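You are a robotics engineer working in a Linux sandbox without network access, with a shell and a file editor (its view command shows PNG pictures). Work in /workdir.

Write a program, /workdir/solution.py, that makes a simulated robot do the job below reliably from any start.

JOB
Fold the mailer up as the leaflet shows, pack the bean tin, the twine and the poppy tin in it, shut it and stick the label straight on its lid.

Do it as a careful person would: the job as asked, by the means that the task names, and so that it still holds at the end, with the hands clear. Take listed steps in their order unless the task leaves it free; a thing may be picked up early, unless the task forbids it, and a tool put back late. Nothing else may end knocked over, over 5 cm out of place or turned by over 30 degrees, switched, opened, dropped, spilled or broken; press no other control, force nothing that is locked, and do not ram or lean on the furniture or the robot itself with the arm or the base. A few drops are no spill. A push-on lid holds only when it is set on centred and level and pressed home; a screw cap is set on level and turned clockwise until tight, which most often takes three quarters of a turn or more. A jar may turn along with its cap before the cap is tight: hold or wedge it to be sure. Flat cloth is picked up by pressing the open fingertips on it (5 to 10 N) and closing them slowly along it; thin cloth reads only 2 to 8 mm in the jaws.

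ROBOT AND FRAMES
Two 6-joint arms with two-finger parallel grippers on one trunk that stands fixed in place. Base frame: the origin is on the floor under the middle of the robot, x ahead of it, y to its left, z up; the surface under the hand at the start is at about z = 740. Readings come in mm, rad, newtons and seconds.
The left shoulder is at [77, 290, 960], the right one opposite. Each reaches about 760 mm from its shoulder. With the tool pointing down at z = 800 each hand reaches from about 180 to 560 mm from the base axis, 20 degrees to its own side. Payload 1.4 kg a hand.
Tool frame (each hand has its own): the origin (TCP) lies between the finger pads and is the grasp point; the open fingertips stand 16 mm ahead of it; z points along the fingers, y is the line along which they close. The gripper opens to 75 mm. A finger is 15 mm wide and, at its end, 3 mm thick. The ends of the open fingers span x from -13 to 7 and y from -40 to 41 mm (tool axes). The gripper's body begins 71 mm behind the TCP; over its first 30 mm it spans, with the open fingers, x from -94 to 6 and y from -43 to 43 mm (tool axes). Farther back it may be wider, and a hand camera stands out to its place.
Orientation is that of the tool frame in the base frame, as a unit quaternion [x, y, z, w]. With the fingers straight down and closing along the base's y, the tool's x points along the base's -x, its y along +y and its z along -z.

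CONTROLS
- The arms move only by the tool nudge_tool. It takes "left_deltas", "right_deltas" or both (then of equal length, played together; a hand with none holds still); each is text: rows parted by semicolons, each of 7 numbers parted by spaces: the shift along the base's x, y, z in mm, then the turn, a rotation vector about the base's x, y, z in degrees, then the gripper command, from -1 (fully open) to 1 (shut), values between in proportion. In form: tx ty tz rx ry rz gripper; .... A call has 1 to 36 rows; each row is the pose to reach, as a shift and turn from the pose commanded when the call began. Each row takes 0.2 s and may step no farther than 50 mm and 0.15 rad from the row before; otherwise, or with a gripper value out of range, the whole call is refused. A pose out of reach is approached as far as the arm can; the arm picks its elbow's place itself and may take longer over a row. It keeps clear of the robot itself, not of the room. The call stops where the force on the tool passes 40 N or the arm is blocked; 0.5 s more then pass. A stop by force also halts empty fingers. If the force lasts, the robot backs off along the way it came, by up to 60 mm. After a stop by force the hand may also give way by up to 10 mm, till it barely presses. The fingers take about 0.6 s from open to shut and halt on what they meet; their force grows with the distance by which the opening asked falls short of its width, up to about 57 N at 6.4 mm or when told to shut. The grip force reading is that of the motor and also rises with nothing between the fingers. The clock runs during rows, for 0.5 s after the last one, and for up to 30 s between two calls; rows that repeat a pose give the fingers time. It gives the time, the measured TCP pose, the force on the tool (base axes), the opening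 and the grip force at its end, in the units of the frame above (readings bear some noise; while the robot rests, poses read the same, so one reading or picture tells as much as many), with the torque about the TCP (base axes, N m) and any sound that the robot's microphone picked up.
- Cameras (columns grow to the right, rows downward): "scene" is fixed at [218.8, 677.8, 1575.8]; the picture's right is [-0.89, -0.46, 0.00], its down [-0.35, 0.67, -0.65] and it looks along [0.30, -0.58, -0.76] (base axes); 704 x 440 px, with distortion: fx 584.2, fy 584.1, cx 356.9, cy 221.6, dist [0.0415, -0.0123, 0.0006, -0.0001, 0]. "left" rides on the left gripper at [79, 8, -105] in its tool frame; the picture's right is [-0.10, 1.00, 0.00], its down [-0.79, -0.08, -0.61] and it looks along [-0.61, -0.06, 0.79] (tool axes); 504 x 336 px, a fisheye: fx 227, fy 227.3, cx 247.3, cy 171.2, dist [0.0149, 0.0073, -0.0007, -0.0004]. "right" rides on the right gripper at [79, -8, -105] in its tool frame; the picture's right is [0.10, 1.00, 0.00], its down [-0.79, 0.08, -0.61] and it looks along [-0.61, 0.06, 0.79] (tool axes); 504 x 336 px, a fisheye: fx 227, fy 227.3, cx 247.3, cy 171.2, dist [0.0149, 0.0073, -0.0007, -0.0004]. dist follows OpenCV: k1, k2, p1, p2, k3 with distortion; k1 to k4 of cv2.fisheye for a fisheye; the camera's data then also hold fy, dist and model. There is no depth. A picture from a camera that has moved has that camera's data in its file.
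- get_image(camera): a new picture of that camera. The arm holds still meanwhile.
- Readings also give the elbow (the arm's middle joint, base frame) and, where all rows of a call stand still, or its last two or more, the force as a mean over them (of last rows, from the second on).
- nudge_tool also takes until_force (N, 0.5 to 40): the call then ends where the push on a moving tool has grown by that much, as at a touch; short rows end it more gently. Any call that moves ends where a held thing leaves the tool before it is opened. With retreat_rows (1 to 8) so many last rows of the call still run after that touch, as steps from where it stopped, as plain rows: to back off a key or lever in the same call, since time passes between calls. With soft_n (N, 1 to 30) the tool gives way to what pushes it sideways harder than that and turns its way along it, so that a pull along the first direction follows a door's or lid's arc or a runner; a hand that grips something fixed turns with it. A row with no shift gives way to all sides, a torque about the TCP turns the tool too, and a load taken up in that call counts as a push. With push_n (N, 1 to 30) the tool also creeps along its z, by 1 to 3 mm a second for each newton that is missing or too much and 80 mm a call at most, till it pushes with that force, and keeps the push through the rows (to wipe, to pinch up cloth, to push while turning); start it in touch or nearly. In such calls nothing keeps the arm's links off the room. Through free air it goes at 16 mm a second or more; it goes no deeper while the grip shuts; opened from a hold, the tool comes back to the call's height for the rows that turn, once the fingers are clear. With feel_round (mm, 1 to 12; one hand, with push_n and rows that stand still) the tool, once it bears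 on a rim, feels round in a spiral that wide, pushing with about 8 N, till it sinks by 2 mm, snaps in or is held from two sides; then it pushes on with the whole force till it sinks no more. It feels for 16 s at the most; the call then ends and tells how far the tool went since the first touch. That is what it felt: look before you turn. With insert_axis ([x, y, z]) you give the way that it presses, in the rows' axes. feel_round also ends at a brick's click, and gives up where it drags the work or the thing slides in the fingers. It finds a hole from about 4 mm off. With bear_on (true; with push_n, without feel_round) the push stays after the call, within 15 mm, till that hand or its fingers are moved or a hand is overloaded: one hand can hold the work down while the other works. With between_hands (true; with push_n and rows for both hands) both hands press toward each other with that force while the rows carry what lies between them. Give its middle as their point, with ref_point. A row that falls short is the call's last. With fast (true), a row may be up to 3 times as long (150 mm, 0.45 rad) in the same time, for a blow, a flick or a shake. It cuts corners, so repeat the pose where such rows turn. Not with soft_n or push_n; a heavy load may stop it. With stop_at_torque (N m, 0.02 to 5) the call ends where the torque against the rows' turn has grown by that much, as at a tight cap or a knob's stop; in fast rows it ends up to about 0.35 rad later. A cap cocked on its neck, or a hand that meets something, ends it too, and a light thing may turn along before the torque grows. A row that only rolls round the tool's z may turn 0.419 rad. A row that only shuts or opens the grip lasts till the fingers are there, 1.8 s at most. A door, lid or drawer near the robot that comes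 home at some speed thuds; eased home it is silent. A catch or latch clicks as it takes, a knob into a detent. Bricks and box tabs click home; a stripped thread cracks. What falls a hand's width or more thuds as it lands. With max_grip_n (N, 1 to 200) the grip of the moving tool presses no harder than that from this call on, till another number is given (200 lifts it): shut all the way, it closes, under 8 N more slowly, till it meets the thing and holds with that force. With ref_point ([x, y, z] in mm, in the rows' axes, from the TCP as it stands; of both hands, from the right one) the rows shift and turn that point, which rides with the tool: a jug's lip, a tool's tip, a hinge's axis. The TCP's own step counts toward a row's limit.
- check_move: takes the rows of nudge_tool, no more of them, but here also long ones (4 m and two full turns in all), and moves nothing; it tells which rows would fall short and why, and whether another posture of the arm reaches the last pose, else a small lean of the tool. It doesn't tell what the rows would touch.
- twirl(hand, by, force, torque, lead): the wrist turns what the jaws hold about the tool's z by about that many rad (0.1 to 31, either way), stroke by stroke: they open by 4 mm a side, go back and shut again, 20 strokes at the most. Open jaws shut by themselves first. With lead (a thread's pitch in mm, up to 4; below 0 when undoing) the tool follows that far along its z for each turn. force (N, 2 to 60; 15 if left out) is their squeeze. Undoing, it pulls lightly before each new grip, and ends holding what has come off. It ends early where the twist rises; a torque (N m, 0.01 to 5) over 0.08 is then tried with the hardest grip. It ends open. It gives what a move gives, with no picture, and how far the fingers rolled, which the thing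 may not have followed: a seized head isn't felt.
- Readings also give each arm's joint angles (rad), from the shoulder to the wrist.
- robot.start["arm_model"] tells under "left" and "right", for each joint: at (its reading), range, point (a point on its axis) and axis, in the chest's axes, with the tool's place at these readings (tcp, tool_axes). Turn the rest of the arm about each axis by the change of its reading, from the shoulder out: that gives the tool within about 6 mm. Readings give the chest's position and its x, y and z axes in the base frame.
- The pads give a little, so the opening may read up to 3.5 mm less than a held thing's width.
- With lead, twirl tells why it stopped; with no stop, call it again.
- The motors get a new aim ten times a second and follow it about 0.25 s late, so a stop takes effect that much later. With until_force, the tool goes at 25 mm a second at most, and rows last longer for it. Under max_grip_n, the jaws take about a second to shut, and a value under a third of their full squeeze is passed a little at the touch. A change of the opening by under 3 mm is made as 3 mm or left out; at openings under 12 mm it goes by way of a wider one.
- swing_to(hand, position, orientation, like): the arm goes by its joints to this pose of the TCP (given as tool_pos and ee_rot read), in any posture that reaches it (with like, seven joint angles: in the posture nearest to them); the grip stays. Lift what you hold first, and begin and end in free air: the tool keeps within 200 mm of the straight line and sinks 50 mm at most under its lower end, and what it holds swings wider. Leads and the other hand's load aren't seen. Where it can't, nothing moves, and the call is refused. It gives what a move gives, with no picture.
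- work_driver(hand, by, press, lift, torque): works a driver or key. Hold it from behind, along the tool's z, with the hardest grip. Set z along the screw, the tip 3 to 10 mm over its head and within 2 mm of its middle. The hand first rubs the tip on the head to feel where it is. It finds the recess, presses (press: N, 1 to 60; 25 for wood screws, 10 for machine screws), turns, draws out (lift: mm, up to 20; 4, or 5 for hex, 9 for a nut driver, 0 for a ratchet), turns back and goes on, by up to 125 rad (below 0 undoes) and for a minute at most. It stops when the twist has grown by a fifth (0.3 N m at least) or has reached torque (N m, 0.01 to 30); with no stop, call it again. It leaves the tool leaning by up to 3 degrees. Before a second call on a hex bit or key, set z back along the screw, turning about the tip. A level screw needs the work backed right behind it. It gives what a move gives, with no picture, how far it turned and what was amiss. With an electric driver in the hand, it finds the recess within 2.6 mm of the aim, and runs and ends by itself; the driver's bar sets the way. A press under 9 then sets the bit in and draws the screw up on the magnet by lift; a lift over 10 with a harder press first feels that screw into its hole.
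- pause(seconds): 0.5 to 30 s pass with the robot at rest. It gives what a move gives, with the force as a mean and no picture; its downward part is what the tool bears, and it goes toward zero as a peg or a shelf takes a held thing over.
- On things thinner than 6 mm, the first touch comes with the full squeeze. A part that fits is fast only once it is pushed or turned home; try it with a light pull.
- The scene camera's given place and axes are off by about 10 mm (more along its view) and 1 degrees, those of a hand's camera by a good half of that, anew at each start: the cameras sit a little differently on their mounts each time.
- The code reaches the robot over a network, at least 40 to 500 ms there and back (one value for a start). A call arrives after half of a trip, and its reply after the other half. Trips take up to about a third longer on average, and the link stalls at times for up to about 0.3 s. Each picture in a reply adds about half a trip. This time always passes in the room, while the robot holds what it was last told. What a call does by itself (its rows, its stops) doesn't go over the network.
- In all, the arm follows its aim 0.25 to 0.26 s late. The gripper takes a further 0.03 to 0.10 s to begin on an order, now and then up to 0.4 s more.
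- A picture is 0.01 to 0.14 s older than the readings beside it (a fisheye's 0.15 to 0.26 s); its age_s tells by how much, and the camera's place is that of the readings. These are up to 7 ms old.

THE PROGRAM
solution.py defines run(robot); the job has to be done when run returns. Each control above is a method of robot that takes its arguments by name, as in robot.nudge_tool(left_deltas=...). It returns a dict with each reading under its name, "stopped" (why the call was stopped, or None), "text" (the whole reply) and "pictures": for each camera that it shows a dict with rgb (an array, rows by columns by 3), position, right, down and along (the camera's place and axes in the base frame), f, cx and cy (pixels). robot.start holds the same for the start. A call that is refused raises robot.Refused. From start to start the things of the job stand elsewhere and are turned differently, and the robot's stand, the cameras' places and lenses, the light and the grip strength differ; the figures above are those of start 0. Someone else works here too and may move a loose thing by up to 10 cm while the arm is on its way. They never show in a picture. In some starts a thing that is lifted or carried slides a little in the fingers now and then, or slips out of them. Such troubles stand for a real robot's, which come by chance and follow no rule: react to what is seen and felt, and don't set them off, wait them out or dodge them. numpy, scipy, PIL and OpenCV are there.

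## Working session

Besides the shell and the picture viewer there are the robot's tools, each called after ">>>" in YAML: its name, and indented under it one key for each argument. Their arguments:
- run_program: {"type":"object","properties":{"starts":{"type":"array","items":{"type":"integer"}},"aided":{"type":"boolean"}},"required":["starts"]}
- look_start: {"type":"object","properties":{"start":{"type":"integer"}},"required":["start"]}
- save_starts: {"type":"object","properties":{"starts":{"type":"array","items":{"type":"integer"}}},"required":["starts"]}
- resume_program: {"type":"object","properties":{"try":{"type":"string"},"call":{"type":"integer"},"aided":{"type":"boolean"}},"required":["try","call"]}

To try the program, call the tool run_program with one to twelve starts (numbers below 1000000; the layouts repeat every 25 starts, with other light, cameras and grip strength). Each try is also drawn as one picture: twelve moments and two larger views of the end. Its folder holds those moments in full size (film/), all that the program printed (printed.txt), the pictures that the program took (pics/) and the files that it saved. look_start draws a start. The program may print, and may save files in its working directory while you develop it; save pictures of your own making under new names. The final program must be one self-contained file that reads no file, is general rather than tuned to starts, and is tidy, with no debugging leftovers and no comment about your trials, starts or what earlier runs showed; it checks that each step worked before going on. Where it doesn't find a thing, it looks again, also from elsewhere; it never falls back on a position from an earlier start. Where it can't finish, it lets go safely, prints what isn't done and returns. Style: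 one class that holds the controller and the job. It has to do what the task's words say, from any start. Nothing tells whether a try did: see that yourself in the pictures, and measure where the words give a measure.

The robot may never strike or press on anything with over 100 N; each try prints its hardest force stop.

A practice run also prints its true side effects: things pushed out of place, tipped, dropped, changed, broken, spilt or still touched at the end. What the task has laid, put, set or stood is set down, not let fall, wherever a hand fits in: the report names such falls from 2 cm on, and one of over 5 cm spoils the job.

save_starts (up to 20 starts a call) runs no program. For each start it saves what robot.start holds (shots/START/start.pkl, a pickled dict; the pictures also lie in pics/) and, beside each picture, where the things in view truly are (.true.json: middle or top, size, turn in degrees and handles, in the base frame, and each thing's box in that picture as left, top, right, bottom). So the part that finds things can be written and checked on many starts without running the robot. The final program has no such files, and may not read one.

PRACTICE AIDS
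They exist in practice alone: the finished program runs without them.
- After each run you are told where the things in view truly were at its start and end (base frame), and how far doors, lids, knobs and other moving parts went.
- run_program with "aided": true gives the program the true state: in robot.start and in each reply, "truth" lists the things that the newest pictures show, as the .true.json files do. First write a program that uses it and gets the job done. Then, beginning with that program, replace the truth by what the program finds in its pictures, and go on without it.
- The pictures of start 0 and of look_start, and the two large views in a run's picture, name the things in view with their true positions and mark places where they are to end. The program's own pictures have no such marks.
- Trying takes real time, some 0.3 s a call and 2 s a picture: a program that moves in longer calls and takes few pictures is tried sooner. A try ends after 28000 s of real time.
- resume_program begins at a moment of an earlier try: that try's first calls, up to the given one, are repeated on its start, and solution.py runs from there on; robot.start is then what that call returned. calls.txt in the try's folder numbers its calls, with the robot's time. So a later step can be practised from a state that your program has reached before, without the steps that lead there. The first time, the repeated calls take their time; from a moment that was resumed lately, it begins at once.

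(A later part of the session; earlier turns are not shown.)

>>> run_program:
  starts: [4018,4022,4006,4001,4023,4020,4013,4021,4015,4002,4010,4007]
  aided: false

```text
start 4018: the program ran to its end; ended at 2015 s after 846 calls; force stops 1, the hardest at 40 N; side effects: none; picture: runs/111_start4018/film.png
truly, at the start (base frame, mm): mailer middle [436.0, 89.0, 741.0], turned -111.0 degrees; bean tin middle [389.0, -220.0, 748.0], turned -45.0 degrees; mailer inside top [440.0, 88.0, 743.0], turned -111.0 degrees; twine middle [600.0, -187.0, 749.0], turned -1.0 degrees; poppy tin middle [711.0, -218.0, 748.0], turned 96.0 degrees; label middle [639.0, 314.0, 815.0], turned -60.0 degrees; mailer front wall middle [345.0, 124.0, 741.0], turned to 0.0 degrees (shut 90.0, open 0.0); mailer left front ear middle [389.0, 238.0, 741.0], turned to -0.0 degrees (shut 90.0, open 0.0); mailer left outer wall middle [484.0, 215.0, 741.0], turned to 0.0 degrees (shut 90.0, open 0.0); mailer left wall top middle [498.0, 253.0, 741.0], turned to 0.0 degrees (shut 90.0, open 0.0); mailer right front ear middle [303.0, 9.0, 741.0], turned to -0.0 degrees (shut 90.0, open 0.0); mailer right inner wall middle [361.0, -111.0, 741.0], turned to 0.0 degrees (shut 90.0, open 0.0); mailer left inner wall middle [512.0, 289.0, 741.0], turned to 0.0 degrees (shut 90.0, open 0.0); mailer right wall top middle [375.0, -74.0, 741.0], turned to 0.0 degrees (shut 90.0, open 0.0); mailer back wall middle [528.0, 54.0, 741.0], turned to -0.0 degrees (shut 90.0, open 0.0); mailer right outer wall middle [389.0, -37.0, 741.0], turned to -0.0 degrees (shut 90.0, open 0.0)
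truly, at the end (base frame, mm): label middle [385.0, -28.0, 814.0], turned -91.0 degrees; mailer right wall top middle [384.0, -126.0, 815.0], turned to 80.8 degrees (shut 90.0, open 0.0); mailer right outer wall middle [384.0, -130.0, 778.0], turned to 89.7 degrees (shut 90.0, open 0.0); mailer right inner wall middle [384.0, -123.0, 780.0], turned to 98.5 degrees (shut 90.0, open 0.0); mailer lid middle [384.0, -31.0, 812.0], turned to 91.1 degrees (shut 90.0, open 0.0); mailer front wall middle [322.0, -31.0, 778.0], turned to 89.3 degrees (shut 90.0, open 0.0); mailer left wall top middle [384.0, 64.0, 815.0], turned to 80.1 degrees (shut 90.0, open 0.0); mailer left inner wall middle [384.0, 60.0, 780.0], turned to 99.3 degrees (shut 90.0, open 0.0); mailer left outer wall middle [384.0, 67.0, 778.0], turned to 89.7 degrees (shut 90.0, open 0.0); new foam ring middle [415.0, 750.0, 754.0], turned 0.0 degrees; scrap tray middle [575.0, 640.0, 752.0], turned -90.0 degrees
truly, parts that move: mailer front wall turns from 90 (shut) to 0 (open) degrees: 0 at the start, -0.1 to 126.1 on the way, 89.3 at the end; mailer left front ear turns from 90 (shut) to 0 (open) degrees: -0 at the start, -0 to 160.2 on the way, 89.6 at the end; mailer left outer wall turns from 90 (shut) to 0 (open) degrees: 0 at the start, -0.9 to 90.4 on the way, 89.7 at the end; mailer left wall top turns from 90 (shut) to 0 (open) degrees: 0 at the start, -5.3 to 98.4 on the way, 80.1 at the end; mailer right front ear turns from 90 (shut) to 0 (open) degrees: -0 at the start, -0 to 156.9 on the way, 89.6 at the end; mailer right inner wall turns from 90 (shut) to 0 (open) degrees: 0 at the start, 0 to 108 on the way, 98.5 at the end; mailer left inner wall turns from 90 (shut) to 0 (open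) degrees: 0 at the start, 0 to 108.2 on the way, 99.3 at the end; mailer right wall top turns from 90 (shut) to 0 (open) degrees: 0 at the start, -0.6 to 98.3 on the way, 80.8 at the end
Setback in the ears: the left back ear is not in.

start 4022: the program ran to its end; ended at 1485 s after 692 calls; force stops 0; side effects: none; picture: runs/111_start4022/film.png
truly, at the start (base frame, mm): mailer middle [341.0, -20.0, 741.0], turned -70.0 degrees; bean tin middle [307.0, -384.0, 748.0], turned 55.0 degrees; mailer inside top [345.0, -19.0, 743.0], turned -70.0 degrees; twine middle [419.0, -354.0, 749.0], turned -38.0 degrees; poppy tin middle [276.0, -262.0, 748.0], turned -17.0 degrees; label middle [332.0, 379.0, 815.0], turned -98.0 degrees; mailer right front ear middle [293.0, -168.0, 741.0], turned to -0.0 degrees (shut 90.0, open 0.0); mailer right wall top middle [402.0, -184.0, 741.0], turned to 0.0 degrees (shut 90.0, open 0.0); mailer right inner wall middle [415.0, -221.0, 741.0], turned to 0.0 degrees (shut 90.0, open 0.0); mailer right outer wall middle [388.0, -147.0, 741.0], turned to -0.0 degrees (shut 90.0, open 0.0); mailer left outer wall middle [295.0, 107.0, 741.0], turned to 0.0 degrees (shut 90.0, open 0.0); mailer left front ear middle [208.0, 62.0, 741.0], turned to -0.0 degrees (shut 90.0, open 0.0); mailer left wall top middle [281.0, 144.0, 741.0], turned to 0.0 degrees (shut 90.0, open 0.0); mailer front wall middle [250.0, -54.0, 741.0], turned to 0.0 degrees (shut 90.0, open 0.0); mailer left inner wall middle [267.0, 181.0, 741.0], turned to 0.0 degrees (shut 90.0, open 0.0); mailer left back ear middle [390.0, 129.0, 741.0], turned to 0.0 degrees (shut 90.0, open 0.0)
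truly, at the end (base frame, mm): label middle [467.0, -32.0, 814.0], turned -121.0 degrees; mailer right wall top middle [423.0, -114.0, 815.0], turned to 81.5 degrees (shut 90.0, open 0.0); mailer right outer wall middle [421.0, -116.0, 778.0], turned to 89.7 degrees (shut 90.0, open 0.0); mailer right lid wing middle [429.0, -106.0, 785.0], turned to 92.1 degrees (shut 90.0, open 0.0); mailer right inner wall middle [425.0, -110.0, 780.0], turned to 97.9 degrees (shut 90.0, open 0.0); label feeder middle [369.0, 374.0, 777.0], turned -98.0 degrees; mailer lid middle [471.0, -31.0, 812.0], turned to 91.2 degrees (shut 90.0, open 0.0); mailer front wall middle [417.0, 0.0, 778.0], turned to 89.3 degrees (shut 90.0, open 0.0); mailer back wall middle [523.0, -61.0, 778.0], turned to 91.0 degrees (shut 90.0, open 0.0); new foam ring middle [315.0, 650.0, 754.0], turned 0.0 degrees; scrap tray middle [475.0, 540.0, 752.0], turned -90.0 degrees; mailer left wall top middle [518.0, 51.0, 815.0], turned to 80.7 degrees (shut 90.0, open 0.0); mailer left inner wall middle [516.0, 48.0, 780.0], turned to 98.6 degrees (shut 90.0, open 0.0); mailer left outer wall middle [520.0, 54.0, 778.0], turned to 89.7 degrees (shut 90.0, open 0.0)
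truly, parts that move: mailer right front ear turns from 90 (shut) to 0 (open) degrees: -0 at the start, -0 to 156.4 on the way, 89.6 at the end; mailer right wall top turns from 90 (shut) to 0 (open) degrees: 0 at the start, -0.6 to 81.5 on the way, 81.5 at the end; mailer right inner wall turns from 90 (shut) to 0 (open) degrees: 0 at the start, 0 to 109 on the way, 97.9 at the end; mailer right outer wall turns from 90 (shut) to 0 (open) degrees: -0 at the start, -0 to 90.4 on the way, 89.7 at the end; mailer left outer wall turns from 90 (shut) to 0 (open) degrees: 0 at the start, -0.9 to 90.4 on the way, 89.7 at the end; mailer left front ear turns from 90 (shut) to 0 (open) degrees: -0 at the start, -0 to 157.7 on the way, 89.6 at the end; mailer left wall top turns from 90 (shut) to 0 (open) degrees: 0 at the start, -5.3 to 98.4 on the way, 80.7 at the end; mailer front wall turns from 90 (shut) to 0 (open) degrees: 0 at the start, 0 to 127.2 on the way, 89.3 at the end

start 4006: the program ran to its end; ended at 2078 s after 1160 calls; force stops 0; side effects: none; picture: runs/111_start4006/film.png
truly, at the start (base frame, mm): mailer middle [394.0, -23.0, 741.0], turned -72.0 degrees; bean tin middle [582.0, -199.0, 748.0], turned 139.0 degrees; mailer inside top [398.0, -21.0, 743.0], turned -72.0 degrees; twine middle [496.0, -333.0, 749.0], turned -149.0 degrees; poppy tin middle [727.0, -262.0, 748.0], turned -112.0 degrees; label middle [597.0, 300.0, 815.0], turned -78.0 degrees; mailer left front ear middle [264.0, 63.0, 741.0], turned to -0.0 degrees (shut 90.0, open 0.0); mailer left outer wall middle [351.0, 105.0, 741.0], turned to 0.0 degrees (shut 90.0, open 0.0); mailer left wall top middle [339.0, 143.0, 741.0], turned to 0.0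 degrees (shut 90.0, open 0.0); mailer left inner wall middle [326.0, 180.0, 741.0], turned to 0.0 degrees (shut 90.0, open 0.0); mailer front wall middle [301.0, -54.0, 741.0], turned to 0.0 degrees (shut 90.0, open 0.0); mailer left back ear middle [447.0, 124.0, 741.0], turned to 0.0 degrees (shut 90.0, open 0.0); mailer back wall middle [487.0, 8.0, 741.0], turned to -0.0 degrees (shut 90.0, open 0.0); mailer right front ear middle [341.0, -170.0, 741.0], turned to -0.0 degrees (shut 90.0, open 0.0); mailer right outer wall middle [437.0, -151.0, 741.0], turned to -0.0 degrees (shut 90.0, open 0.0); mailer left lid wing middle [542.0, 147.0, 741.0], turned to 0.0 degrees (shut 90.0, open 0.0)
truly, at the end (base frame, mm): label middle [363.0, -25.0, 814.0], turned -92.0 degrees; mailer right wall top middle [362.0, -121.0, 815.0], turned to 80.5 degrees (shut 90.0, open 0.0); mailer right outer wall middle [362.0, -124.0, 778.0], turned to 89.7 degrees (shut 90.0, open 0.0); mailer right inner wall middle [363.0, -117.0, 780.0], turned to 98.9 degrees (shut 90.0, open 0.0); mailer lid middle [368.0, -26.0, 812.0], turned to 91.2 degrees (shut 90.0, open 0.0); mailer front wall middle [306.0, -22.0, 778.0], turned to 89.3 degrees (shut 90.0, open 0.0); mailer back wall middle [428.0, -29.0, 778.0], turned to 91.0 degrees (shut 90.0, open 0.0); mailer left wall top middle [372.0, 69.0, 815.0], turned to 80.5 degrees (shut 90.0, open 0.0); mailer left inner wall middle [372.0, 66.0, 780.0], turned to 98.9 degrees (shut 90.0, open 0.0); mailer left outer wall middle [373.0, 73.0, 778.0], turned to 89.7 degrees (shut 90.0, open 0.0); new foam ring middle [365.0, 700.0, 754.0], turned 0.0 degrees; scrap tray middle [525.0, 590.0, 752.0], turned -90.0 degrees; label feeder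 middle [634.0, 308.0, 777.0], turned -78.0 degrees
truly, parts that move: mailer left front ear turns from 90 (shut) to 0 (open) degrees: -0 at the start, -0 to 157.9 on the way, 89.6 at the end; mailer left outer wall turns from 90 (shut) to 0 (open) degrees: 0 at the start, -0.9 to 90.4 on the way, 89.7 at the end; mailer left wall top turns from 90 (shut) to 0 (open) degrees: 0 at the start, -5.4 to 80.5 on the way, 80.5 at the end; mailer left inner wall turns from 90 (shut) to 0 (open) degrees: 0 at the start, 0 to 106.7 on the way, 98.9 at the end; mailer front wall turns from 90 (shut) to 0 (open) degrees: 0 at the start, 0 to 130.4 on the way, 89.3 at the end; mailer left back ear turns from 90 (shut) to 0 (open) degrees: 0 at the start, -27.8 to 172 on the way, 89.6 at the end; mailer back wall turns from 90 (shut) to 0 (open) degrees: -0 at the start, -0.1 to 155.7 on the way, 91 at the end; mailer right front ear turns from 90 (shut) to 0 (open) degrees: -0 at the start, -0 to 157.6 on the way, 89.6 at the end
Setback in breaking the creases: the back crease is not broken.

start 4001: the program ran to its end; ended at 1263 s after 643 calls; force stops 0; side effects: none; picture: runs/111_start4001/film.png
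truly, at the start (base frame, mm): mailer middle [372.0, -52.0, 741.0], turned -90.0 degrees; bean tin middle [578.0, -306.0, 748.0], turned -135.0 degrees; mailer inside top [376.0, -52.0, 743.0], turned -90.0 degrees; twine middle [727.0, -370.0, 749.0], turned 165.0 degrees; poppy tin middle [491.0, -406.0, 748.0], turned 135.0 degrees; label middle [456.0, 309.0, 815.0], turned -59.0 degrees; mailer left front ear middle [276.0, 71.0, 741.0], turned to -0.0 degrees (shut 90.0, open 0.0); mailer front wall middle [275.0, -52.0, 741.0], turned to 0.0 degrees (shut 90.0, open 0.0); mailer left outer wall middle [373.0, 83.0, 741.0], turned to 0.0 degrees (shut 90.0, open 0.0); mailer left wall top middle [373.0, 123.0, 741.0], turned to 0.0 degrees (shut 90.0, open 0.0); mailer left inner wall middle [373.0, 162.0, 741.0], turned to 0.0 degrees (shut 90.0, open 0.0); mailer left back ear middle [469.0, 70.0, 741.0], turned to 0.0 degrees (shut 90.0, open 0.0); mailer right front ear middle [275.0, -175.0, 741.0], turned to -0.0 degrees (shut 90.0, open 0.0); mailer back wall middle [470.0, -53.0, 741.0], turned to -0.0 degrees (shut 90.0, open 0.0); mailer right outer wall middle [372.0, -187.0, 741.0], turned to 0.0 degrees (shut 90.0, open 0.0); mailer right wall top middle [372.0, -227.0, 741.0], turned to 0.0 degrees (shut 90.0, open 0.0)
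truly, at the end (base frame, mm): label middle [383.0, -31.0, 814.0], turned -94.0 degrees; mailer right wall top middle [377.0, -130.0, 815.0], turned to 80.8 degrees (shut 90.0, open 0.0); mailer right outer wall middle [377.0, -133.0, 778.0], turned to 89.7 degrees (shut 90.0, open 0.0); mailer right inner wall middle [377.0, -126.0, 780.0], turned to 98.6 degrees (shut 90.0, open 0.0); mailer lid middle [383.0, -35.0, 812.0], turned to 91.2 degrees (shut 90.0, open 0.0); mailer front wall middle [321.0, -32.0, 778.0], turned to 89.3 degrees (shut 90.0, open 0.0); new foam ring middle [365.0, 600.0, 754.0], turned 0.0 degrees; label feeder middle [488.0, 328.0, 777.0], turned -59.0 degrees; mailer left wall top middle [388.0, 60.0, 815.0], turned to 81.1 degrees (shut 90.0, open 0.0); mailer left lid wing middle [389.0, 51.0, 785.0], turned to 92.1 degrees (shut 90.0, open 0.0); scrap tray middle [525.0, 490.0, 752.0], turned -90.0 degrees; mailer left inner wall middle [388.0, 56.0, 780.0], turned to 98.3 degrees (shut 90.0, open 0.0); mailer left outer wall middle [388.0, 63.0, 778.0], turned to 89.7 degrees (shut 90.0, open 0.0)
truly, parts that move: mailer left front ear turns from 90 (shut) to 0 (open) degrees: -0 at the start, -0 to 157.2 on the way, 89.6 at the end; mailer front wall turns from 90 (shut) to 0 (open) degrees: 0 at the start, 0 to 130.1 on the way, 89.3 at the end; mailer left outer wall turns from 90 (shut) to 0 (open) degrees: 0 at the start, -0.9 to 90.4 on the way, 89.7 at the end; mailer left wall top turns from 90 (shut) to 0 (open) degrees: 0 at the start, -5.3 to 98.4 on the way, 81.1 at the end; mailer left inner wall turns from 90 (shut) to 0 (open) degrees: 0 at the start, 0 to 114.1 on the way, 98.3 at the end; mailer left back ear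 turns from 90 (shut) to 0 (open) degrees: 0 at the start, -27.8 to 172 on the way, 89.6 at the end; mailer right front ear turns from 90 (shut) to 0 (open) degrees: -0 at the start, -0 to 157.5 on the way, 89.6 at the end; mailer back wall turns from 90 (shut) to 0 (open) degrees: -0 at the start, -0 to 155.7 on the way, 91 at the end

start 4023: the program ran to its end; ended at 1378 s after 702 calls; force stops 0; side effects: none; picture: runs/111_start4023/film.png
truly, at the start (base frame, mm): mailer middle [348.0, -20.0, 742.0], turned -106.0 degrees; bean tin middle [272.0, -344.0, 748.0], turned 87.0 degrees; mailer inside top [352.0, -21.0, 743.0], turned -106.0 degrees; twine middle [508.0, -438.0, 749.0], turned 13.0 degrees; poppy tin middle [360.0, -349.0, 748.0], turned -176.0 degrees; label middle [488.0, 241.0, 815.0], turned -95.0 degrees; mailer right inner wall middle [288.0, -226.0, 742.0], turned to 0.0 degrees (shut 90.0, open 0.0); mailer right wall top middle [299.0, -188.0, 742.0], turned to 0.0 degrees (shut 90.0, open 0.0); mailer right outer wall middle [310.0, -150.0, 742.0], turned to 0.0 degrees (shut 90.0, open 0.0); mailer right back ear middle [406.0, -165.0, 742.0], turned to 0.0 degrees (shut 90.0, open 0.0); scrap tray middle [425.0, 490.0, 752.0], turned -90.0 degrees; mailer right front ear middle [220.0, -111.0, 741.0], turned to 0.0 degrees (shut 90.0, open 0.0); new foam ring middle [265.0, 600.0, 754.0], turned 0.0 degrees; mailer right lid wing middle [502.0, -185.0, 741.0], turned to 0.0 degrees (shut 90.0, open 0.0); mailer left inner wall middle [408.0, 185.0, 742.0], turned to -0.0 degrees (shut 90.0, open 0.0); label feeder middle [525.0, 238.0, 777.0], turned -95.0 degrees
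truly, at the end (base frame, mm): label middle [359.0, -25.0, 814.0], turned -91.0 degrees; mailer right wall top middle [355.0, -126.0, 815.0], turned to 80.2 degrees (shut 90.0, open 0.0); mailer right outer wall middle [355.0, -129.0, 778.0], turned to 89.7 degrees (shut 90.0, open 0.0); mailer right inner wall middle [355.0, -122.0, 780.0], turned to 99.1 degrees (shut 90.0, open 0.0); mailer lid middle [357.0, -31.0, 812.0], turned to 91.2 degrees (shut 90.0, open 0.0); new foam ring middle [265.0, 600.0, 754.0], turned 0.0 degrees; mailer front wall middle [295.0, -30.0, 778.0], turned to 89.3 degrees (shut 90.0, open 0.0); scrap tray middle [425.0, 490.0, 752.0], turned -90.0 degrees; mailer back wall middle [418.0, -32.0, 778.0], turned to 91.0 degrees (shut 90.0, open 0.0); mailer left wall top middle [359.0, 64.0, 815.0], turned to 79.9 degrees (shut 90.0, open 0.0); mailer left lid wing middle [360.0, 55.0, 785.0], turned to 92.0 degrees (shut 90.0, open 0.0); mailer left inner wall middle [359.0, 60.0, 780.0], turned to 99.5 degrees (shut 90.0, open 0.0); mailer left outer wall middle [359.0, 67.0, 778.0], turned to 89.7 degrees (shut 90.0, open 0.0); label feeder middle [521.0, 238.0, 777.0], turned -93.0 degrees; clogged foam ring middle [525.0, 610.0, 754.0], turned 0.0 degrees; cat fountain bowl middle [395.0, 750.0, 789.0], turned -90.0 degrees
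truly, parts that move: mailer right inner wall turns from 90 (shut) to 0 (open) degrees: 0 at the start, 0 to 111.2 on the way, 99.1 at the end; mailer right wall top turns from 90 (shut) to 0 (open) degrees: 0 at the start, -0.6 to 98.3 on the way, 80.2 at the end; mailer right outer wall turns from 90 (shut) to 0 (open) degrees: 0 at the start, 0 to 90.4 on the way, 89.7 at the end; mailer right back ear turns from 90 (shut) to 0 (open) degrees: 0 at the start, -38.1 to 160.1 on the way, 89.6 at the end; mailer right front ear turns from 90 (shut) to 0 (open) degrees: 0 at the start, 0 to 156.9 on the way, 89.6 at the end; mailer right lid wing turns from 90 (shut) to 0 (open) degrees: 0 at the start, 0 to 172 on the way, 92.6 at the end; mailer left inner wall turns from 90 (shut) to 0 (open) degrees: -0 at the start, -0 to 113.1 on the way, 99.5 at the end; mailer back wall turns from 90 (shut) to 0 (open) degrees: -0 at the start, -0 to 151.7 on the way, 91 at the end

start 4020: the program ran to its end; ended at 1481 s after 706 calls; force stops 1, the hardest at 40 N; side effects: none; picture: runs/111_start4020/film.png
truly, at the start (base frame, mm): mailer middle [374.0, -46.0, 741.0], turned -91.0 degrees; bean tin middle [480.0, -262.0, 748.0], turned 51.0 degrees; mailer inside top [378.0, -46.0, 743.0], turned -91.0 degrees; twine middle [622.0, -306.0, 749.0], turned 93.0 degrees; poppy tin middle [302.0, -360.0, 748.0], turned -70.0 degrees; label middle [461.0, 308.0, 815.0], turned -71.0 degrees; mailer right inner wall middle [372.0, -260.0, 741.0], turned to 0.0 degrees (shut 90.0, open 0.0); mailer left front ear middle [278.0, 78.0, 741.0], turned to -0.0 degrees (shut 90.0, open 0.0); mailer right wall top middle [372.0, -221.0, 741.0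], turned to 0.0 degrees (shut 90.0, open 0.0); mailer front wall middle [276.0, -45.0, 741.0], turned to 0.0 degrees (shut 90.0, open 0.0); mailer right outer wall middle [373.0, -181.0, 741.0], turned to -0.0 degrees (shut 90.0, open 0.0); mailer left outer wall middle [375.0, 89.0, 741.0], turned to 0.0 degrees (shut 90.0, open 0.0); mailer right back ear middle [469.0, -169.0, 741.0], turned to 0.0 degrees (shut 90.0, open 0.0); mailer right front ear middle [276.0, -167.0, 741.0], turned to -0.0 degrees (shut 90.0, open 0.0); mailer left wall top middle [376.0, 129.0, 741.0], turned to 0.0 degrees (shut 90.0, open 0.0); mailer left inner wall middle [376.0, 168.0, 741.0], turned to 0.0 degrees (shut 90.0, open 0.0)
truly, at the end (base frame, mm): label middle [379.0, -20.0, 814.0], turned -87.0 degrees; mailer right wall top middle [383.0, -117.0, 815.0], turned to 81.8 degrees (shut 90.0, open 0.0); mailer right outer wall middle [383.0, -120.0, 778.0], turned to 89.7 degrees (shut 90.0, open 0.0); mailer right inner wall middle [383.0, -113.0, 780.0], turned to 97.6 degrees (shut 90.0, open 0.0); mailer lid middle [380.0, -22.0, 812.0], turned to 91.2 degrees (shut 90.0, open 0.0); mailer front wall middle [318.0, -24.0, 778.0], turned to 89.3 degrees (shut 90.0, open 0.0); new foam ring middle [315.0, 650.0, 754.0], turned 0.0 degrees; label feeder middle [496.0, 320.0, 777.0], turned -71.0 degrees; scrap tray middle [475.0, 540.0, 752.0], turned -90.0 degrees; mailer left wall top middle [376.0, 73.0, 815.0], turned to 80.2 degrees (shut 90.0, open 0.0); mailer left inner wall middle [376.0, 69.0, 780.0], turned to 99.2 degrees (shut 90.0, open 0.0); mailer left outer wall middle [375.0, 77.0, 778.0], turned to 89.7 degrees (shut 90.0, open 0.0)
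truly, parts that move: mailer right inner wall turns from 90 (shut) to 0 (open) degrees: 0 at the start, 0 to 108.7 on the way, 97.6 at the end; mailer left front ear turns from 90 (shut) to 0 (open) degrees: -0 at the start, -0 to 157.4 on the way, 89.6 at the end; mailer right wall top turns from 90 (shut) to 0 (open) degrees: 0 at the start, -0.6 to 98.4 on the way, 81.8 at the end; mailer front wall turns from 90 (shut) to 0 (open) degrees: 0 at the start, 0 to 126.9 on the way, 89.3 at the end; mailer right outer wall turns from 90 (shut) to 0 (open) degrees: -0 at the start, -0 to 90.4 on the way, 89.7 at the end; mailer left outer wall turns from 90 (shut) to 0 (open) degrees: 0 at the start, -1 to 90.4 on the way, 89.7 at the end; mailer right back ear turns from 90 (shut) to 0 (open) degrees: 0 at the start, -52.9 to 160.4 on the way, 89.6 at the end; mailer right front ear turns from 90 (shut) to 0 (open) degrees: -0 at the start, -0 to 157.5 on the way, 89.6 at the end

start 4013: the program ran to its end; ended at 1461 s after 691 calls; force stops 0; side effects: none; picture: runs/111_start4013/film.png
truly, at the start (base frame, mm): mailer middle [403.0, -38.0, 741.0], turned -72.0 degrees; bean tin middle [620.0, -352.0, 748.0], turned -98.0 degrees; mailer inside top [407.0, -37.0, 743.0], turned -72.0 degrees; twine middle [323.0, -277.0, 749.0], turned -92.0 degrees; poppy tin middle [319.0, -384.0, 748.0], turned 54.0 degrees; label middle [586.0, 312.0, 815.0], turned -111.0 degrees; mailer left front ear middle [274.0, 49.0, 741.0], turned to -0.0 degrees (shut 90.0, open 0.0); mailer right front ear middle [349.0, -184.0, 741.0], turned to -0.0 degrees (shut 90.0, open 0.0); mailer left outer wall middle [362.0, 91.0, 741.0], turned to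 0.0 degrees (shut 90.0, open 0.0); mailer left wall top middle [350.0, 128.0, 741.0], turned to 0.0 degrees (shut 90.0, open 0.0); mailer front wall middle [310.0, -68.0, 741.0], turned to 0.0 degrees (shut 90.0, open 0.0); mailer left inner wall middle [338.0, 166.0, 741.0], turned to 0.0 degrees (shut 90.0, open 0.0); mailer right wall top middle [457.0, -204.0, 741.0], turned to 0.0 degrees (shut 90.0, open 0.0); mailer right outer wall middle [445.0, -166.0, 741.0], turned to -0.0 degrees (shut 90.0, open 0.0); mailer right inner wall middle [469.0, -242.0, 741.0], turned to 0.0 degrees (shut 90.0, open 0.0); mailer left back ear middle [458.0, 108.0, 741.0], turned to 0.0 degrees (shut 90.0, open 0.0)
truly, at the end (base frame, mm): label middle [383.0, -19.0, 814.0], turned -89.0 degrees; mailer right wall top middle [387.0, -117.0, 815.0], turned to 80.2 degrees (shut 90.0, open 0.0); mailer right outer wall middle [387.0, -120.0, 778.0], turned to 89.7 degrees (shut 90.0, open 0.0); mailer right inner wall middle [387.0, -113.0, 780.0], turned to 99.1 degrees (shut 90.0, open 0.0); mailer lid middle [384.0, -22.0, 812.0], turned to 91.1 degrees (shut 90.0, open 0.0); mailer front wall middle [322.0, -24.0, 778.0], turned to 89.3 degrees (shut 90.0, open 0.0); new foam ring middle [365.0, 600.0, 754.0], turned 0.0 degrees; mailer left wall top middle [381.0, 73.0, 815.0], turned to 80.5 degrees (shut 90.0, open 0.0); mailer left lid wing middle [382.0, 64.0, 785.0], turned to 92.8 degrees (shut 90.0, open 0.0); scrap tray middle [525.0, 490.0, 752.0], turned -90.0 degrees; mailer left inner wall middle [381.0, 69.0, 780.0], turned to 98.9 degrees (shut 90.0, open 0.0); mailer left outer wall middle [381.0, 77.0, 778.0], turned to 89.7 degrees (shut 90.0, open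 0.0); label feeder middle [605.0, 293.0, 777.0], turned -100.0 degrees
truly, parts that move: mailer left front ear turns from 90 (shut) to 0 (open) degrees: -0 at the start, -0 to 157.6 on the way, 89.6 at the end; mailer right front ear turns from 90 (shut) to 0 (open) degrees: -0 at the start, -0 to 157.4 on the way, 89.6 at the end; mailer left outer wall turns from 90 (shut) to 0 (open) degrees: 0 at the start, -0.9 to 90.4 on the way, 89.7 at the end; mailer left wall top turns from 90 (shut) to 0 (open) degrees: 0 at the start, -5.3 to 98.4 on the way, 80.5 at the end; mailer front wall turns from 90 (shut) to 0 (open) degrees: 0 at the start, 0 to 124.6 on the way, 89.3 at the end; mailer left inner wall turns from 90 (shut) to 0 (open) degrees: 0 at the start, 0 to 114.3 on the way, 98.9 at the end; mailer right wall top turns from 90 (shut) to 0 (open) degrees: 0 at the start, -0.9 to 98.4 on the way, 80.2 at the end; mailer right outer wall turns from 90 (shut) to 0 (open) degrees: -0 at the start, -0 to 90.4 on the way, 89.7 at the end

start 4021: the program ran to its end; ended at 1533 s after 669 calls; force stops 0; side effects: none; picture: runs/111_start4021/film.png
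truly, at the start (base frame, mm): mailer middle [427.0, 61.0, 741.0], turned -78.0 degrees; bean tin middle [588.0, -286.0, 748.0], turned -35.0 degrees; mailer inside top [431.0, 61.0, 743.0], turned -78.0 degrees; twine middle [419.0, -289.0, 749.0], turned 66.0 degrees; poppy tin middle [624.0, -130.0, 748.0], turned 136.0 degrees; label middle [600.0, 318.0, 815.0], turned -96.0 degrees; mailer front wall middle [332.0, 40.0, 741.0], turned to 0.0 degrees (shut 90.0, open 0.0); mailer left front ear middle [307.0, 160.0, 742.0], turned to -0.0 degrees (shut 90.0, open 0.0); mailer right front ear middle [358.0, -79.0, 742.0], turned to 0.0 degrees (shut 90.0, open 0.0); mailer left outer wall middle [399.0, 193.0, 742.0], turned to 0.0 degrees (shut 90.0, open 0.0); mailer left wall top middle [391.0, 232.0, 742.0], turned to 0.0 degrees (shut 90.0, open 0.0); mailer left inner wall middle [383.0, 270.0, 742.0], turned to 0.0 degrees (shut 90.0, open 0.0); mailer right outer wall middle [455.0, -72.0, 742.0], turned to 0.0 degrees (shut 90.0, open 0.0); mailer back wall middle [523.0, 81.0, 741.0], turned to 0.0 degrees (shut 90.0, open 0.0); mailer left back ear middle [496.0, 201.0, 742.0], turned to 0.0 degrees (shut 90.0, open 0.0); mailer right wall top middle [463.0, -111.0, 742.0], turned to 0.0 degrees (shut 90.0, open 0.0)
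truly, at the end (base frame, mm): label middle [384.0, -26.0, 814.0], turned -89.0 degrees; mailer right wall top middle [385.0, -117.0, 815.0], turned to 80.3 degrees (shut 90.0, open 0.0); mailer right outer wall middle [385.0, -120.0, 778.0], turned to 89.7 degrees (shut 90.0, open 0.0); mailer right inner wall middle [385.0, -113.0, 780.0], turned to 99.1 degrees (shut 90.0, open 0.0); mailer lid middle [385.0, -22.0, 812.0], turned to 91.2 degrees (shut 90.0, open 0.0); mailer front wall middle [323.0, -22.0, 778.0], turned to 89.3 degrees (shut 90.0, open 0.0); mailer tuck flap middle [326.0, -22.0, 777.0], turned to 88.5 degrees (shut 90.0, open 0.0); mailer back wall middle [445.0, -21.0, 778.0], turned to 91.0 degrees (shut 90.0, open 0.0); mailer left wall top middle [384.0, 73.0, 815.0], turned to 79.7 degrees (shut 90.0, open 0.0); mailer left lid wing middle [385.0, 64.0, 785.0], turned to 93.3 degrees (shut 90.0, open 0.0); mailer left inner wall middle [384.0, 70.0, 780.0], turned to 99.7 degrees (shut 90.0, open 0.0); mailer left outer wall middle [384.0, 77.0, 778.0], turned to 89.7 degrees (shut 90.0, open 0.0); new foam ring middle [365.0, 700.0, 754.0], turned 0.0 degrees; scrap tray middle [525.0, 590.0, 752.0], turned -90.0 degrees
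truly, parts that move: mailer front wall turns from 90 (shut) to 0 (open) degrees: 0 at the start, 0 to 125.8 on the way, 89.3 at the end; mailer left front ear turns from 90 (shut) to 0 (open) degrees: -0 at the start, -0 to 156.3 on the way, 89.6 at the end; mailer right front ear turns from 90 (shut) to 0 (open) degrees: 0 at the start, 0 to 155.6 on the way, 89.6 at the end; mailer left outer wall turns from 90 (shut) to 0 (open) degrees: 0 at the start, -0.9 to 90.4 on the way, 89.7 at the end; mailer left wall top turns from 90 (shut) to 0 (open) degrees: 0 at the start, -5.3 to 98.5 on the way, 79.7 at the end; mailer left inner wall turns from 90 (shut) to 0 (open) degrees: 0 at the start, 0 to 113.5 on the way, 99.7 at the end; mailer right outer wall turns from 90 (shut) to 0 (open) degrees: 0 at the start, 0 to 90.4 on the way, 89.7 at the end; mailer back wall turns from 90 (shut) to 0 (open) degrees: 0 at the start, 0 to 156.8 on the way, 91 at the end

start 4015: the program ran to its end; ended at 1626 s after 755 calls; force stops 0; side effects: none; picture: runs/111_start4015/film.png
truly, at the start (base frame, mm): mailer middle [479.0, 32.0, 741.0], turned 147.0 degrees; bean tin middle [572.0, -301.0, 748.0], turned -137.0 degrees; mailer inside top [476.0, 29.0, 743.0], turned 147.0 degrees; twine middle [748.0, -407.0, 749.0], turned 10.0 degrees; poppy tin middle [473.0, -449.0, 748.0], turned -24.0 degrees; label middle [604.0, 260.0, 815.0], turned -92.0 degrees; new foam ring middle [415.0, 600.0, 754.0], turned 0.0 degrees; scrap tray middle [575.0, 490.0, 752.0], turned -90.0 degrees; mailer right front ear middle [428.0, 180.0, 741.0], turned to -0.0 degrees (shut 90.0, open 0.0); mailer right inner wall middle [298.0, 148.0, 741.0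], turned to -0.0 degrees (shut 90.0, open 0.0); label feeder middle [642.0, 258.0, 777.0], turned -92.0 degrees; mailer right wall top middle [331.0, 126.0, 741.0], turned to -0.0 degrees (shut 90.0, open 0.0); mailer tuck flap middle [324.0, -210.0, 741.0], turned to -0.0 degrees (shut 90.0, open 0.0); cat fountain bowl middle [545.0, 750.0, 789.0], turned -90.0 degrees; clogged foam ring middle [675.0, 610.0, 754.0], turned 0.0 degrees; mailer right outer wall middle [365.0, 105.0, 741.0], turned to -0.0 degrees (shut 90.0, open 0.0)
truly, at the end (base frame, mm): label middle [403.0, -29.0, 814.0], turned -90.0 degrees; mailer right wall top middle [402.0, -124.0, 815.0], turned to 80.6 degrees (shut 90.0, open 0.0); mailer right outer wall middle [402.0, -127.0, 778.0], turned to 89.7 degrees (shut 90.0, open 0.0); mailer right inner wall middle [402.0, -120.0, 780.0], turned to 98.7 degrees (shut 90.0, open 0.0); mailer lid middle [402.0, -29.0, 812.0], turned to 91.2 degrees (shut 90.0, open 0.0); mailer front wall middle [340.0, -29.0, 778.0], turned to 89.3 degrees (shut 90.0, open 0.0); new foam ring middle [415.0, 600.0, 754.0], turned 0.0 degrees; mailer left wall top middle [401.0, 67.0, 815.0], turned to 80.7 degrees (shut 90.0, open 0.0); mailer left inner wall middle [401.0, 63.0, 780.0], turned to 98.6 degrees (shut 90.0, open 0.0); mailer left outer wall middle [401.0, 70.0, 778.0], turned to 89.7 degrees (shut 90.0, open 0.0); scrap tray middle [575.0, 490.0, 752.0], turned -90.0 degrees
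truly, parts that move: mailer right front ear turns from 90 (shut) to 0 (open) degrees: -0 at the start, -0 to 89.6 on the way, 89.6 at the end; mailer right inner wall turns from 90 (shut) to 0 (open) degrees: -0 at the start, -0 to 98.8 on the way, 98.7 at the end; mailer right wall top turns from 90 (shut) to 0 (open) degrees: -0 at the start, -0 to 80.6 on the way, 80.6 at the end; mailer tuck flap turns from 90 (shut) to 0 (open) degrees: -0 at the start, -0 to 140.6 on the way, 88.8 at the end; mailer right outer wall turns from 90 (shut) to 0 (open) degrees: -0 at the start, -0 to 89.7 on the way, 89.7 at the end; mailer lid turns from 90 (shut) to 0 (open) degrees: -0 at the start, -2.7 to 91.3 on the way, 91.2 at the end; mailer right lid wing turns from 90 (shut) to 0 (open) degrees: 0 at the start, 0 to 172 on the way, 93.2 at the end; mailer back wall turns from 90 (shut) to 0 (open) degrees: -0 at the start, -0 to 91.1 on the way, 91 at the end

start 4002: the program ran to its end; ended at 1271 s after 574 calls; force stops 0; side effects: none; picture: runs/111_start4002/film.png
truly, at the start (base frame, mm): mailer middle [334.0, -46.0, 741.0], turned -71.0 degrees; bean tin middle [267.0, -289.0, 748.0], turned 60.0 degrees; mailer inside top [338.0, -44.0, 743.0], turned -71.0 degrees; twine middle [568.0, -186.0, 749.0], turned 54.0 degrees; poppy tin middle [524.0, -330.0, 748.0], turned 11.0 degrees; label middle [456.0, 367.0, 815.0], turned -88.0 degrees; mailer left outer wall middle [289.0, 82.0, 741.0], turned to 0.0 degrees (shut 90.0, open 0.0); mailer left back ear middle [384.0, 102.0, 741.0], turned to 0.0 degrees (shut 90.0, open 0.0); mailer left wall top middle [276.0, 119.0, 741.0], turned to 0.0 degrees (shut 90.0, open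 0.0); mailer right front ear middle [284.0, -193.0, 741.0], turned to -0.0 degrees (shut 90.0, open 0.0); mailer left inner wall middle [263.0, 156.0, 741.0], turned to 0.0 degrees (shut 90.0, open 0.0); mailer right wall top middle [392.0, -211.0, 741.0], turned to 0.0 degrees (shut 90.0, open 0.0); mailer right inner wall middle [405.0, -248.0, 741.0], turned to 0.0 degrees (shut 90.0, open 0.0); mailer right outer wall middle [379.0, -173.0, 741.0], turned to -0.0 degrees (shut 90.0, open 0.0); mailer left front ear middle [202.0, 38.0, 741.0], turned to -0.0 degrees (shut 90.0, open 0.0); mailer back wall middle [427.0, -13.0, 741.0], turned to -0.0 degrees (shut 90.0, open 0.0)
truly, at the end (base frame, mm): mailer middle [365.0, -43.0, 741.0], turned -79.0 degrees; bean tin middle [398.0, -65.0, 751.0], turned 103.0 degrees; mailer inside top [369.0, -42.0, 743.0], turned -79.0 degrees; twine middle [526.0, -262.0, 749.0], turned 40.0 degrees; poppy tin middle [524.0, -335.0, 748.0], turned 10.0 degrees; label middle [456.0, 367.0, 815.0], turned -88.0 degrees; mailer right lid wing middle [449.0, -142.0, 875.0], turned to -1.3 degrees (shut 90.0, open 0.0); mailer left lid wing middle [404.0, 82.0, 875.0], turned to -0.7 degrees (shut 90.0, open 0.0); mailer left wall top middle [346.0, 50.0, 815.0], turned to 80.0 degrees (shut 90.0, open 0.0); mailer tuck flap middle [427.0, -30.0, 967.0], turned to 0.2 degrees (shut 90.0, open 0.0); mailer right wall top middle [384.0, -136.0, 815.0], turned to 81.3 degrees (shut 90.0, open 0.0); mailer right back ear middle [417.0, -129.0, 777.0], turned to 89.6 degrees (shut 90.0, open 0.0); mailer left outer wall middle [346.0, 54.0, 778.0], turned to 89.7 degrees (shut 90.0, open 0.0); mailer lid middle [426.0, -30.0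, 874.0], turned to -0.6 degrees (shut 90.0, open 0.0); mailer right outer wall middle [385.0, -139.0, 778.0], turned to 89.7 degrees (shut 90.0, open 0.0); mailer right inner wall middle [383.0, -132.0, 780.0], turned to 98.1 degrees (shut 90.0, open 0.0)
truly, parts that move: mailer left outer wall turns from 90 (shut) to 0 (open) degrees: 0 at the start, -0.9 to 90.4 on the way, 89.7 at the end; mailer left back ear turns from 90 (shut) to 0 (open) degrees: 0 at the start, -27.8 to 166.9 on the way, 89.6 at the end; mailer left wall top turns from 90 (shut) to 0 (open) degrees: 0 at the start, -5.3 to 98.4 on the way, 80 at the end; mailer right front ear turns from 90 (shut) to 0 (open) degrees: -0 at the start, -0 to 156 on the way, 89.6 at the end; mailer left inner wall turns from 90 (shut) to 0 (open) degrees: 0 at the start, 0 to 113.5 on the way, 99.4 at the end; mailer right wall top turns from 90 (shut) to 0 (open) degrees: 0 at the start, -0.2 to 98.3 on the way, 81.3 at the end; mailer right inner wall turns from 90 (shut) to 0 (open) degrees: 0 at the start, 0 to 114 on the way, 98.1 at the end; mailer right outer wall turns from 90 (shut) to 0 (open) degrees: -0 at the start, -0 to 90.4 on the way, 89.7 at the end
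Setback in packing: the twine cannot be picked up.
Setback in packing: the twine cannot be picked up.
Not done: packing, the wings, shutting the lid, laying the label, pressing the label on.

start 4010: the program ran to its end; ended at 1886 s after 999 calls; force stops 0; side effects: none; picture: runs/111_start4010/film.png
truly, at the start (base frame, mm): mailer middle [423.0, 41.0, 741.0], turned -91.0 degrees; bean tin middle [364.0, -299.0, 748.0], turned -119.0 degrees; mailer inside top [427.0, 41.0, 743.0], turned -91.0 degrees; twine middle [490.0, -283.0, 749.0], turned 148.0 degrees; poppy tin middle [539.0, -181.0, 748.0], turned -108.0 degrees; label middle [574.0, 404.0, 815.0], turned -80.0 degrees; mailer left front ear middle [327.0, 165.0, 741.0], turned to -0.0 degrees (shut 90.0, open 0.0); mailer front wall middle [325.0, 42.0, 741.0], turned to 0.0 degrees (shut 90.0, open 0.0); mailer left outer wall middle [424.0, 176.0, 741.0], turned to 0.0 degrees (shut 90.0, open 0.0); mailer left wall top middle [425.0, 216.0, 741.0], turned to 0.0 degrees (shut 90.0, open 0.0); mailer left inner wall middle [425.0, 255.0, 741.0], turned to 0.0 degrees (shut 90.0, open 0.0); mailer left back ear middle [521.0, 163.0, 741.0], turned to 0.0 degrees (shut 90.0, open 0.0); mailer right front ear middle [325.0, -81.0, 741.0], turned to -0.0 degrees (shut 90.0, open 0.0); mailer back wall middle [521.0, 40.0, 741.0], turned to -0.0 degrees (shut 90.0, open 0.0); mailer right outer wall middle [421.0, -94.0, 741.0], turned to 0.0 degrees (shut 90.0, open 0.0); mailer right wall top middle [421.0, -134.0, 741.0], turned to 0.0 degrees (shut 90.0, open 0.0)
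truly, at the end (base frame, mm): label middle [370.0, -23.0, 814.0], turned -94.0 degrees; mailer right wall top middle [363.0, -125.0, 815.0], turned to 80.9 degrees (shut 90.0, open 0.0); mailer right outer wall middle [363.0, -128.0, 778.0], turned to 89.7 degrees (shut 90.0, open 0.0); mailer right inner wall middle [364.0, -121.0, 780.0], turned to 98.4 degrees (shut 90.0, open 0.0); mailer lid middle [369.0, -30.0, 812.0], turned to 91.2 degrees (shut 90.0, open 0.0); mailer front wall middle [307.0, -26.0, 778.0], turned to 89.3 degrees (shut 90.0, open 0.0); mailer left wall top middle [375.0, 65.0, 815.0], turned to 80.8 degrees (shut 90.0, open 0.0); mailer left inner wall middle [375.0, 62.0, 780.0], turned to 98.6 degrees (shut 90.0, open 0.0); mailer left outer wall middle [375.0, 69.0, 778.0], turned to 89.7 degrees (shut 90.0, open 0.0); new foam ring middle [415.0, 700.0, 754.0], turned 0.0 degrees; label feeder middle [608.0, 410.0, 777.0], turned -78.0 degrees; scrap tray middle [575.0, 590.0, 752.0], turned -90.0 degrees
truly, parts that move: mailer left front ear turns from 90 (shut) to 0 (open) degrees: -0 at the start, -0 to 153.6 on the way, 89.6 at the end; mailer front wall turns from 90 (shut) to 0 (open) degrees: 0 at the start, 0 to 130.4 on the way, 89.3 at the end; mailer left outer wall turns from 90 (shut) to 0 (open) degrees: 0 at the start, -0.9 to 90.4 on the way, 89.7 at the end; mailer left wall top turns from 90 (shut) to 0 (open) degrees: 0 at the start, -5.3 to 98.4 on the way, 80.8 at the end; mailer left inner wall turns from 90 (shut) to 0 (open) degrees: 0 at the start, 0 to 106.5 on the way, 98.6 at the end; mailer left back ear turns from 90 (shut) to 0 (open) degrees: 0 at the start, -27.9 to 162.8 on the way, 89.6 at the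 end; mailer right front ear turns from 90 (shut) to 0 (open) degrees: -0 at the start, -0 to 155.7 on the way, 89.6 at the end; mailer back wall turns from 90 (shut) to 0 (open) degrees: -0 at the start, -2 to 148.6 on the way, 91 at the end
Setback in breaking the creases: the back crease is not broken.

start 4007: the program ran to its end; ended at 1550 s after 653 calls; force stops 0; side effects: none; picture: runs/111_start4007/film.png
truly, at the start (base frame, mm): mailer middle [421.0, -37.0, 741.0], turned -89.0 degrees; bean tin middle [421.0, -383.0, 748.0], turned -120.0 degrees; mailer inside top [425.0, -37.0, 743.0], turned -89.0 degrees; twine middle [679.0, -358.0, 749.0], turned -129.0 degrees; poppy tin middle [572.0, -266.0, 748.0], turned -148.0 degrees; label middle [507.0, 372.0, 815.0], turned -76.0 degrees; label feeder middle [543.0, 381.0, 777.0], turned -76.0 degrees; new foam ring middle [415.0, 650.0, 754.0], turned 0.0 degrees; mailer left inner wall middle [416.0, 177.0, 741.0], turned to 0.0 degrees (shut 90.0, open 0.0); mailer left wall top middle [417.0, 138.0, 741.0], turned to 0.0 degrees (shut 90.0, open 0.0); scrap tray middle [575.0, 540.0, 752.0], turned -90.0 degrees; mailer left front ear middle [321.0, 83.0, 741.0], turned to -0.0 degrees (shut 90.0, open 0.0); mailer left outer wall middle [418.0, 98.0, 741.0], turned to 0.0 degrees (shut 90.0, open 0.0); mailer right inner wall middle [426.0, -251.0, 741.0], turned to 0.0 degrees (shut 90.0, open 0.0); mailer right wall top middle [425.0, -212.0, 741.0], turned to 0.0 degrees (shut 90.0, open 0.0)
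truly, at the end (base frame, mm): label middle [369.0, -25.0, 814.0], turned -96.0 degrees; mailer right wall top middle [359.0, -120.0, 815.0], turned to 80.8 degrees (shut 90.0, open 0.0); mailer right lid wing middle [360.0, -113.0, 785.0], turned to 89.2 degrees (shut 90.0, open 0.0); mailer right outer wall middle [358.0, -124.0, 778.0], turned to 89.7 degrees (shut 90.0, open 0.0); mailer right inner wall middle [359.0, -117.0, 780.0], turned to 98.6 degrees (shut 90.0, open 0.0); mailer lid middle [367.0, -26.0, 812.0], turned to 91.2 degrees (shut 90.0, open 0.0); mailer front wall middle [305.0, -20.0, 778.0], turned to 89.3 degrees (shut 90.0, open 0.0); mailer back wall middle [427.0, -31.0, 778.0], turned to 91.0 degrees (shut 90.0, open 0.0); mailer left wall top middle [375.0, 69.0, 815.0], turned to 80.1 degrees (shut 90.0, open 0.0); label feeder middle [543.0, 381.0, 777.0], turned -76.0 degrees; new foam ring middle [415.0, 650.0, 754.0], turned 0.0 degrees; mailer left inner wall middle [374.0, 66.0, 780.0], turned to 99.3 degrees (shut 90.0, open 0.0); mailer left outer wall middle [375.0, 73.0, 778.0], turned to 89.7 degrees (shut 90.0, open 0.0); scrap tray middle [575.0, 540.0, 752.0], turned -90.0 degrees
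truly, parts that move: mailer left inner wall turns from 90 (shut) to 0 (open) degrees: 0 at the start, 0 to 109.8 on the way, 99.3 at the end; mailer left wall top turns from 90 (shut) to 0 (open) degrees: 0 at the start, -5.4 to 98.4 on the way, 80.1 at the end; mailer left front ear turns from 90 (shut) to 0 (open) degrees: -0 at the start, -0 to 157.2 on the way, 89.6 at the end; mailer left outer wall turns from 90 (shut) to 0 (open) degrees: 0 at the start, -1 to 90.4 on the way, 89.7 at the end; mailer right inner wall turns from 90 (shut) to 0 (open) degrees: 0 at the start, 0 to 109.3 on the way, 98.6 at the end; mailer right wall top turns from 90 (shut) to 0 (open) degrees: 0 at the start, -0.6 to 98.3 on the way, 80.8 at the end; mailer left back ear turns from 90 (shut) to 0 (open) degrees: 0 at the start, -31 to 160.7 on the way, 89.6 at the end; mailer right front ear turns from 90 (shut) to 0 (open) degrees: -0 at the start, -0 to 156 on the way, 89.6 at the end
```

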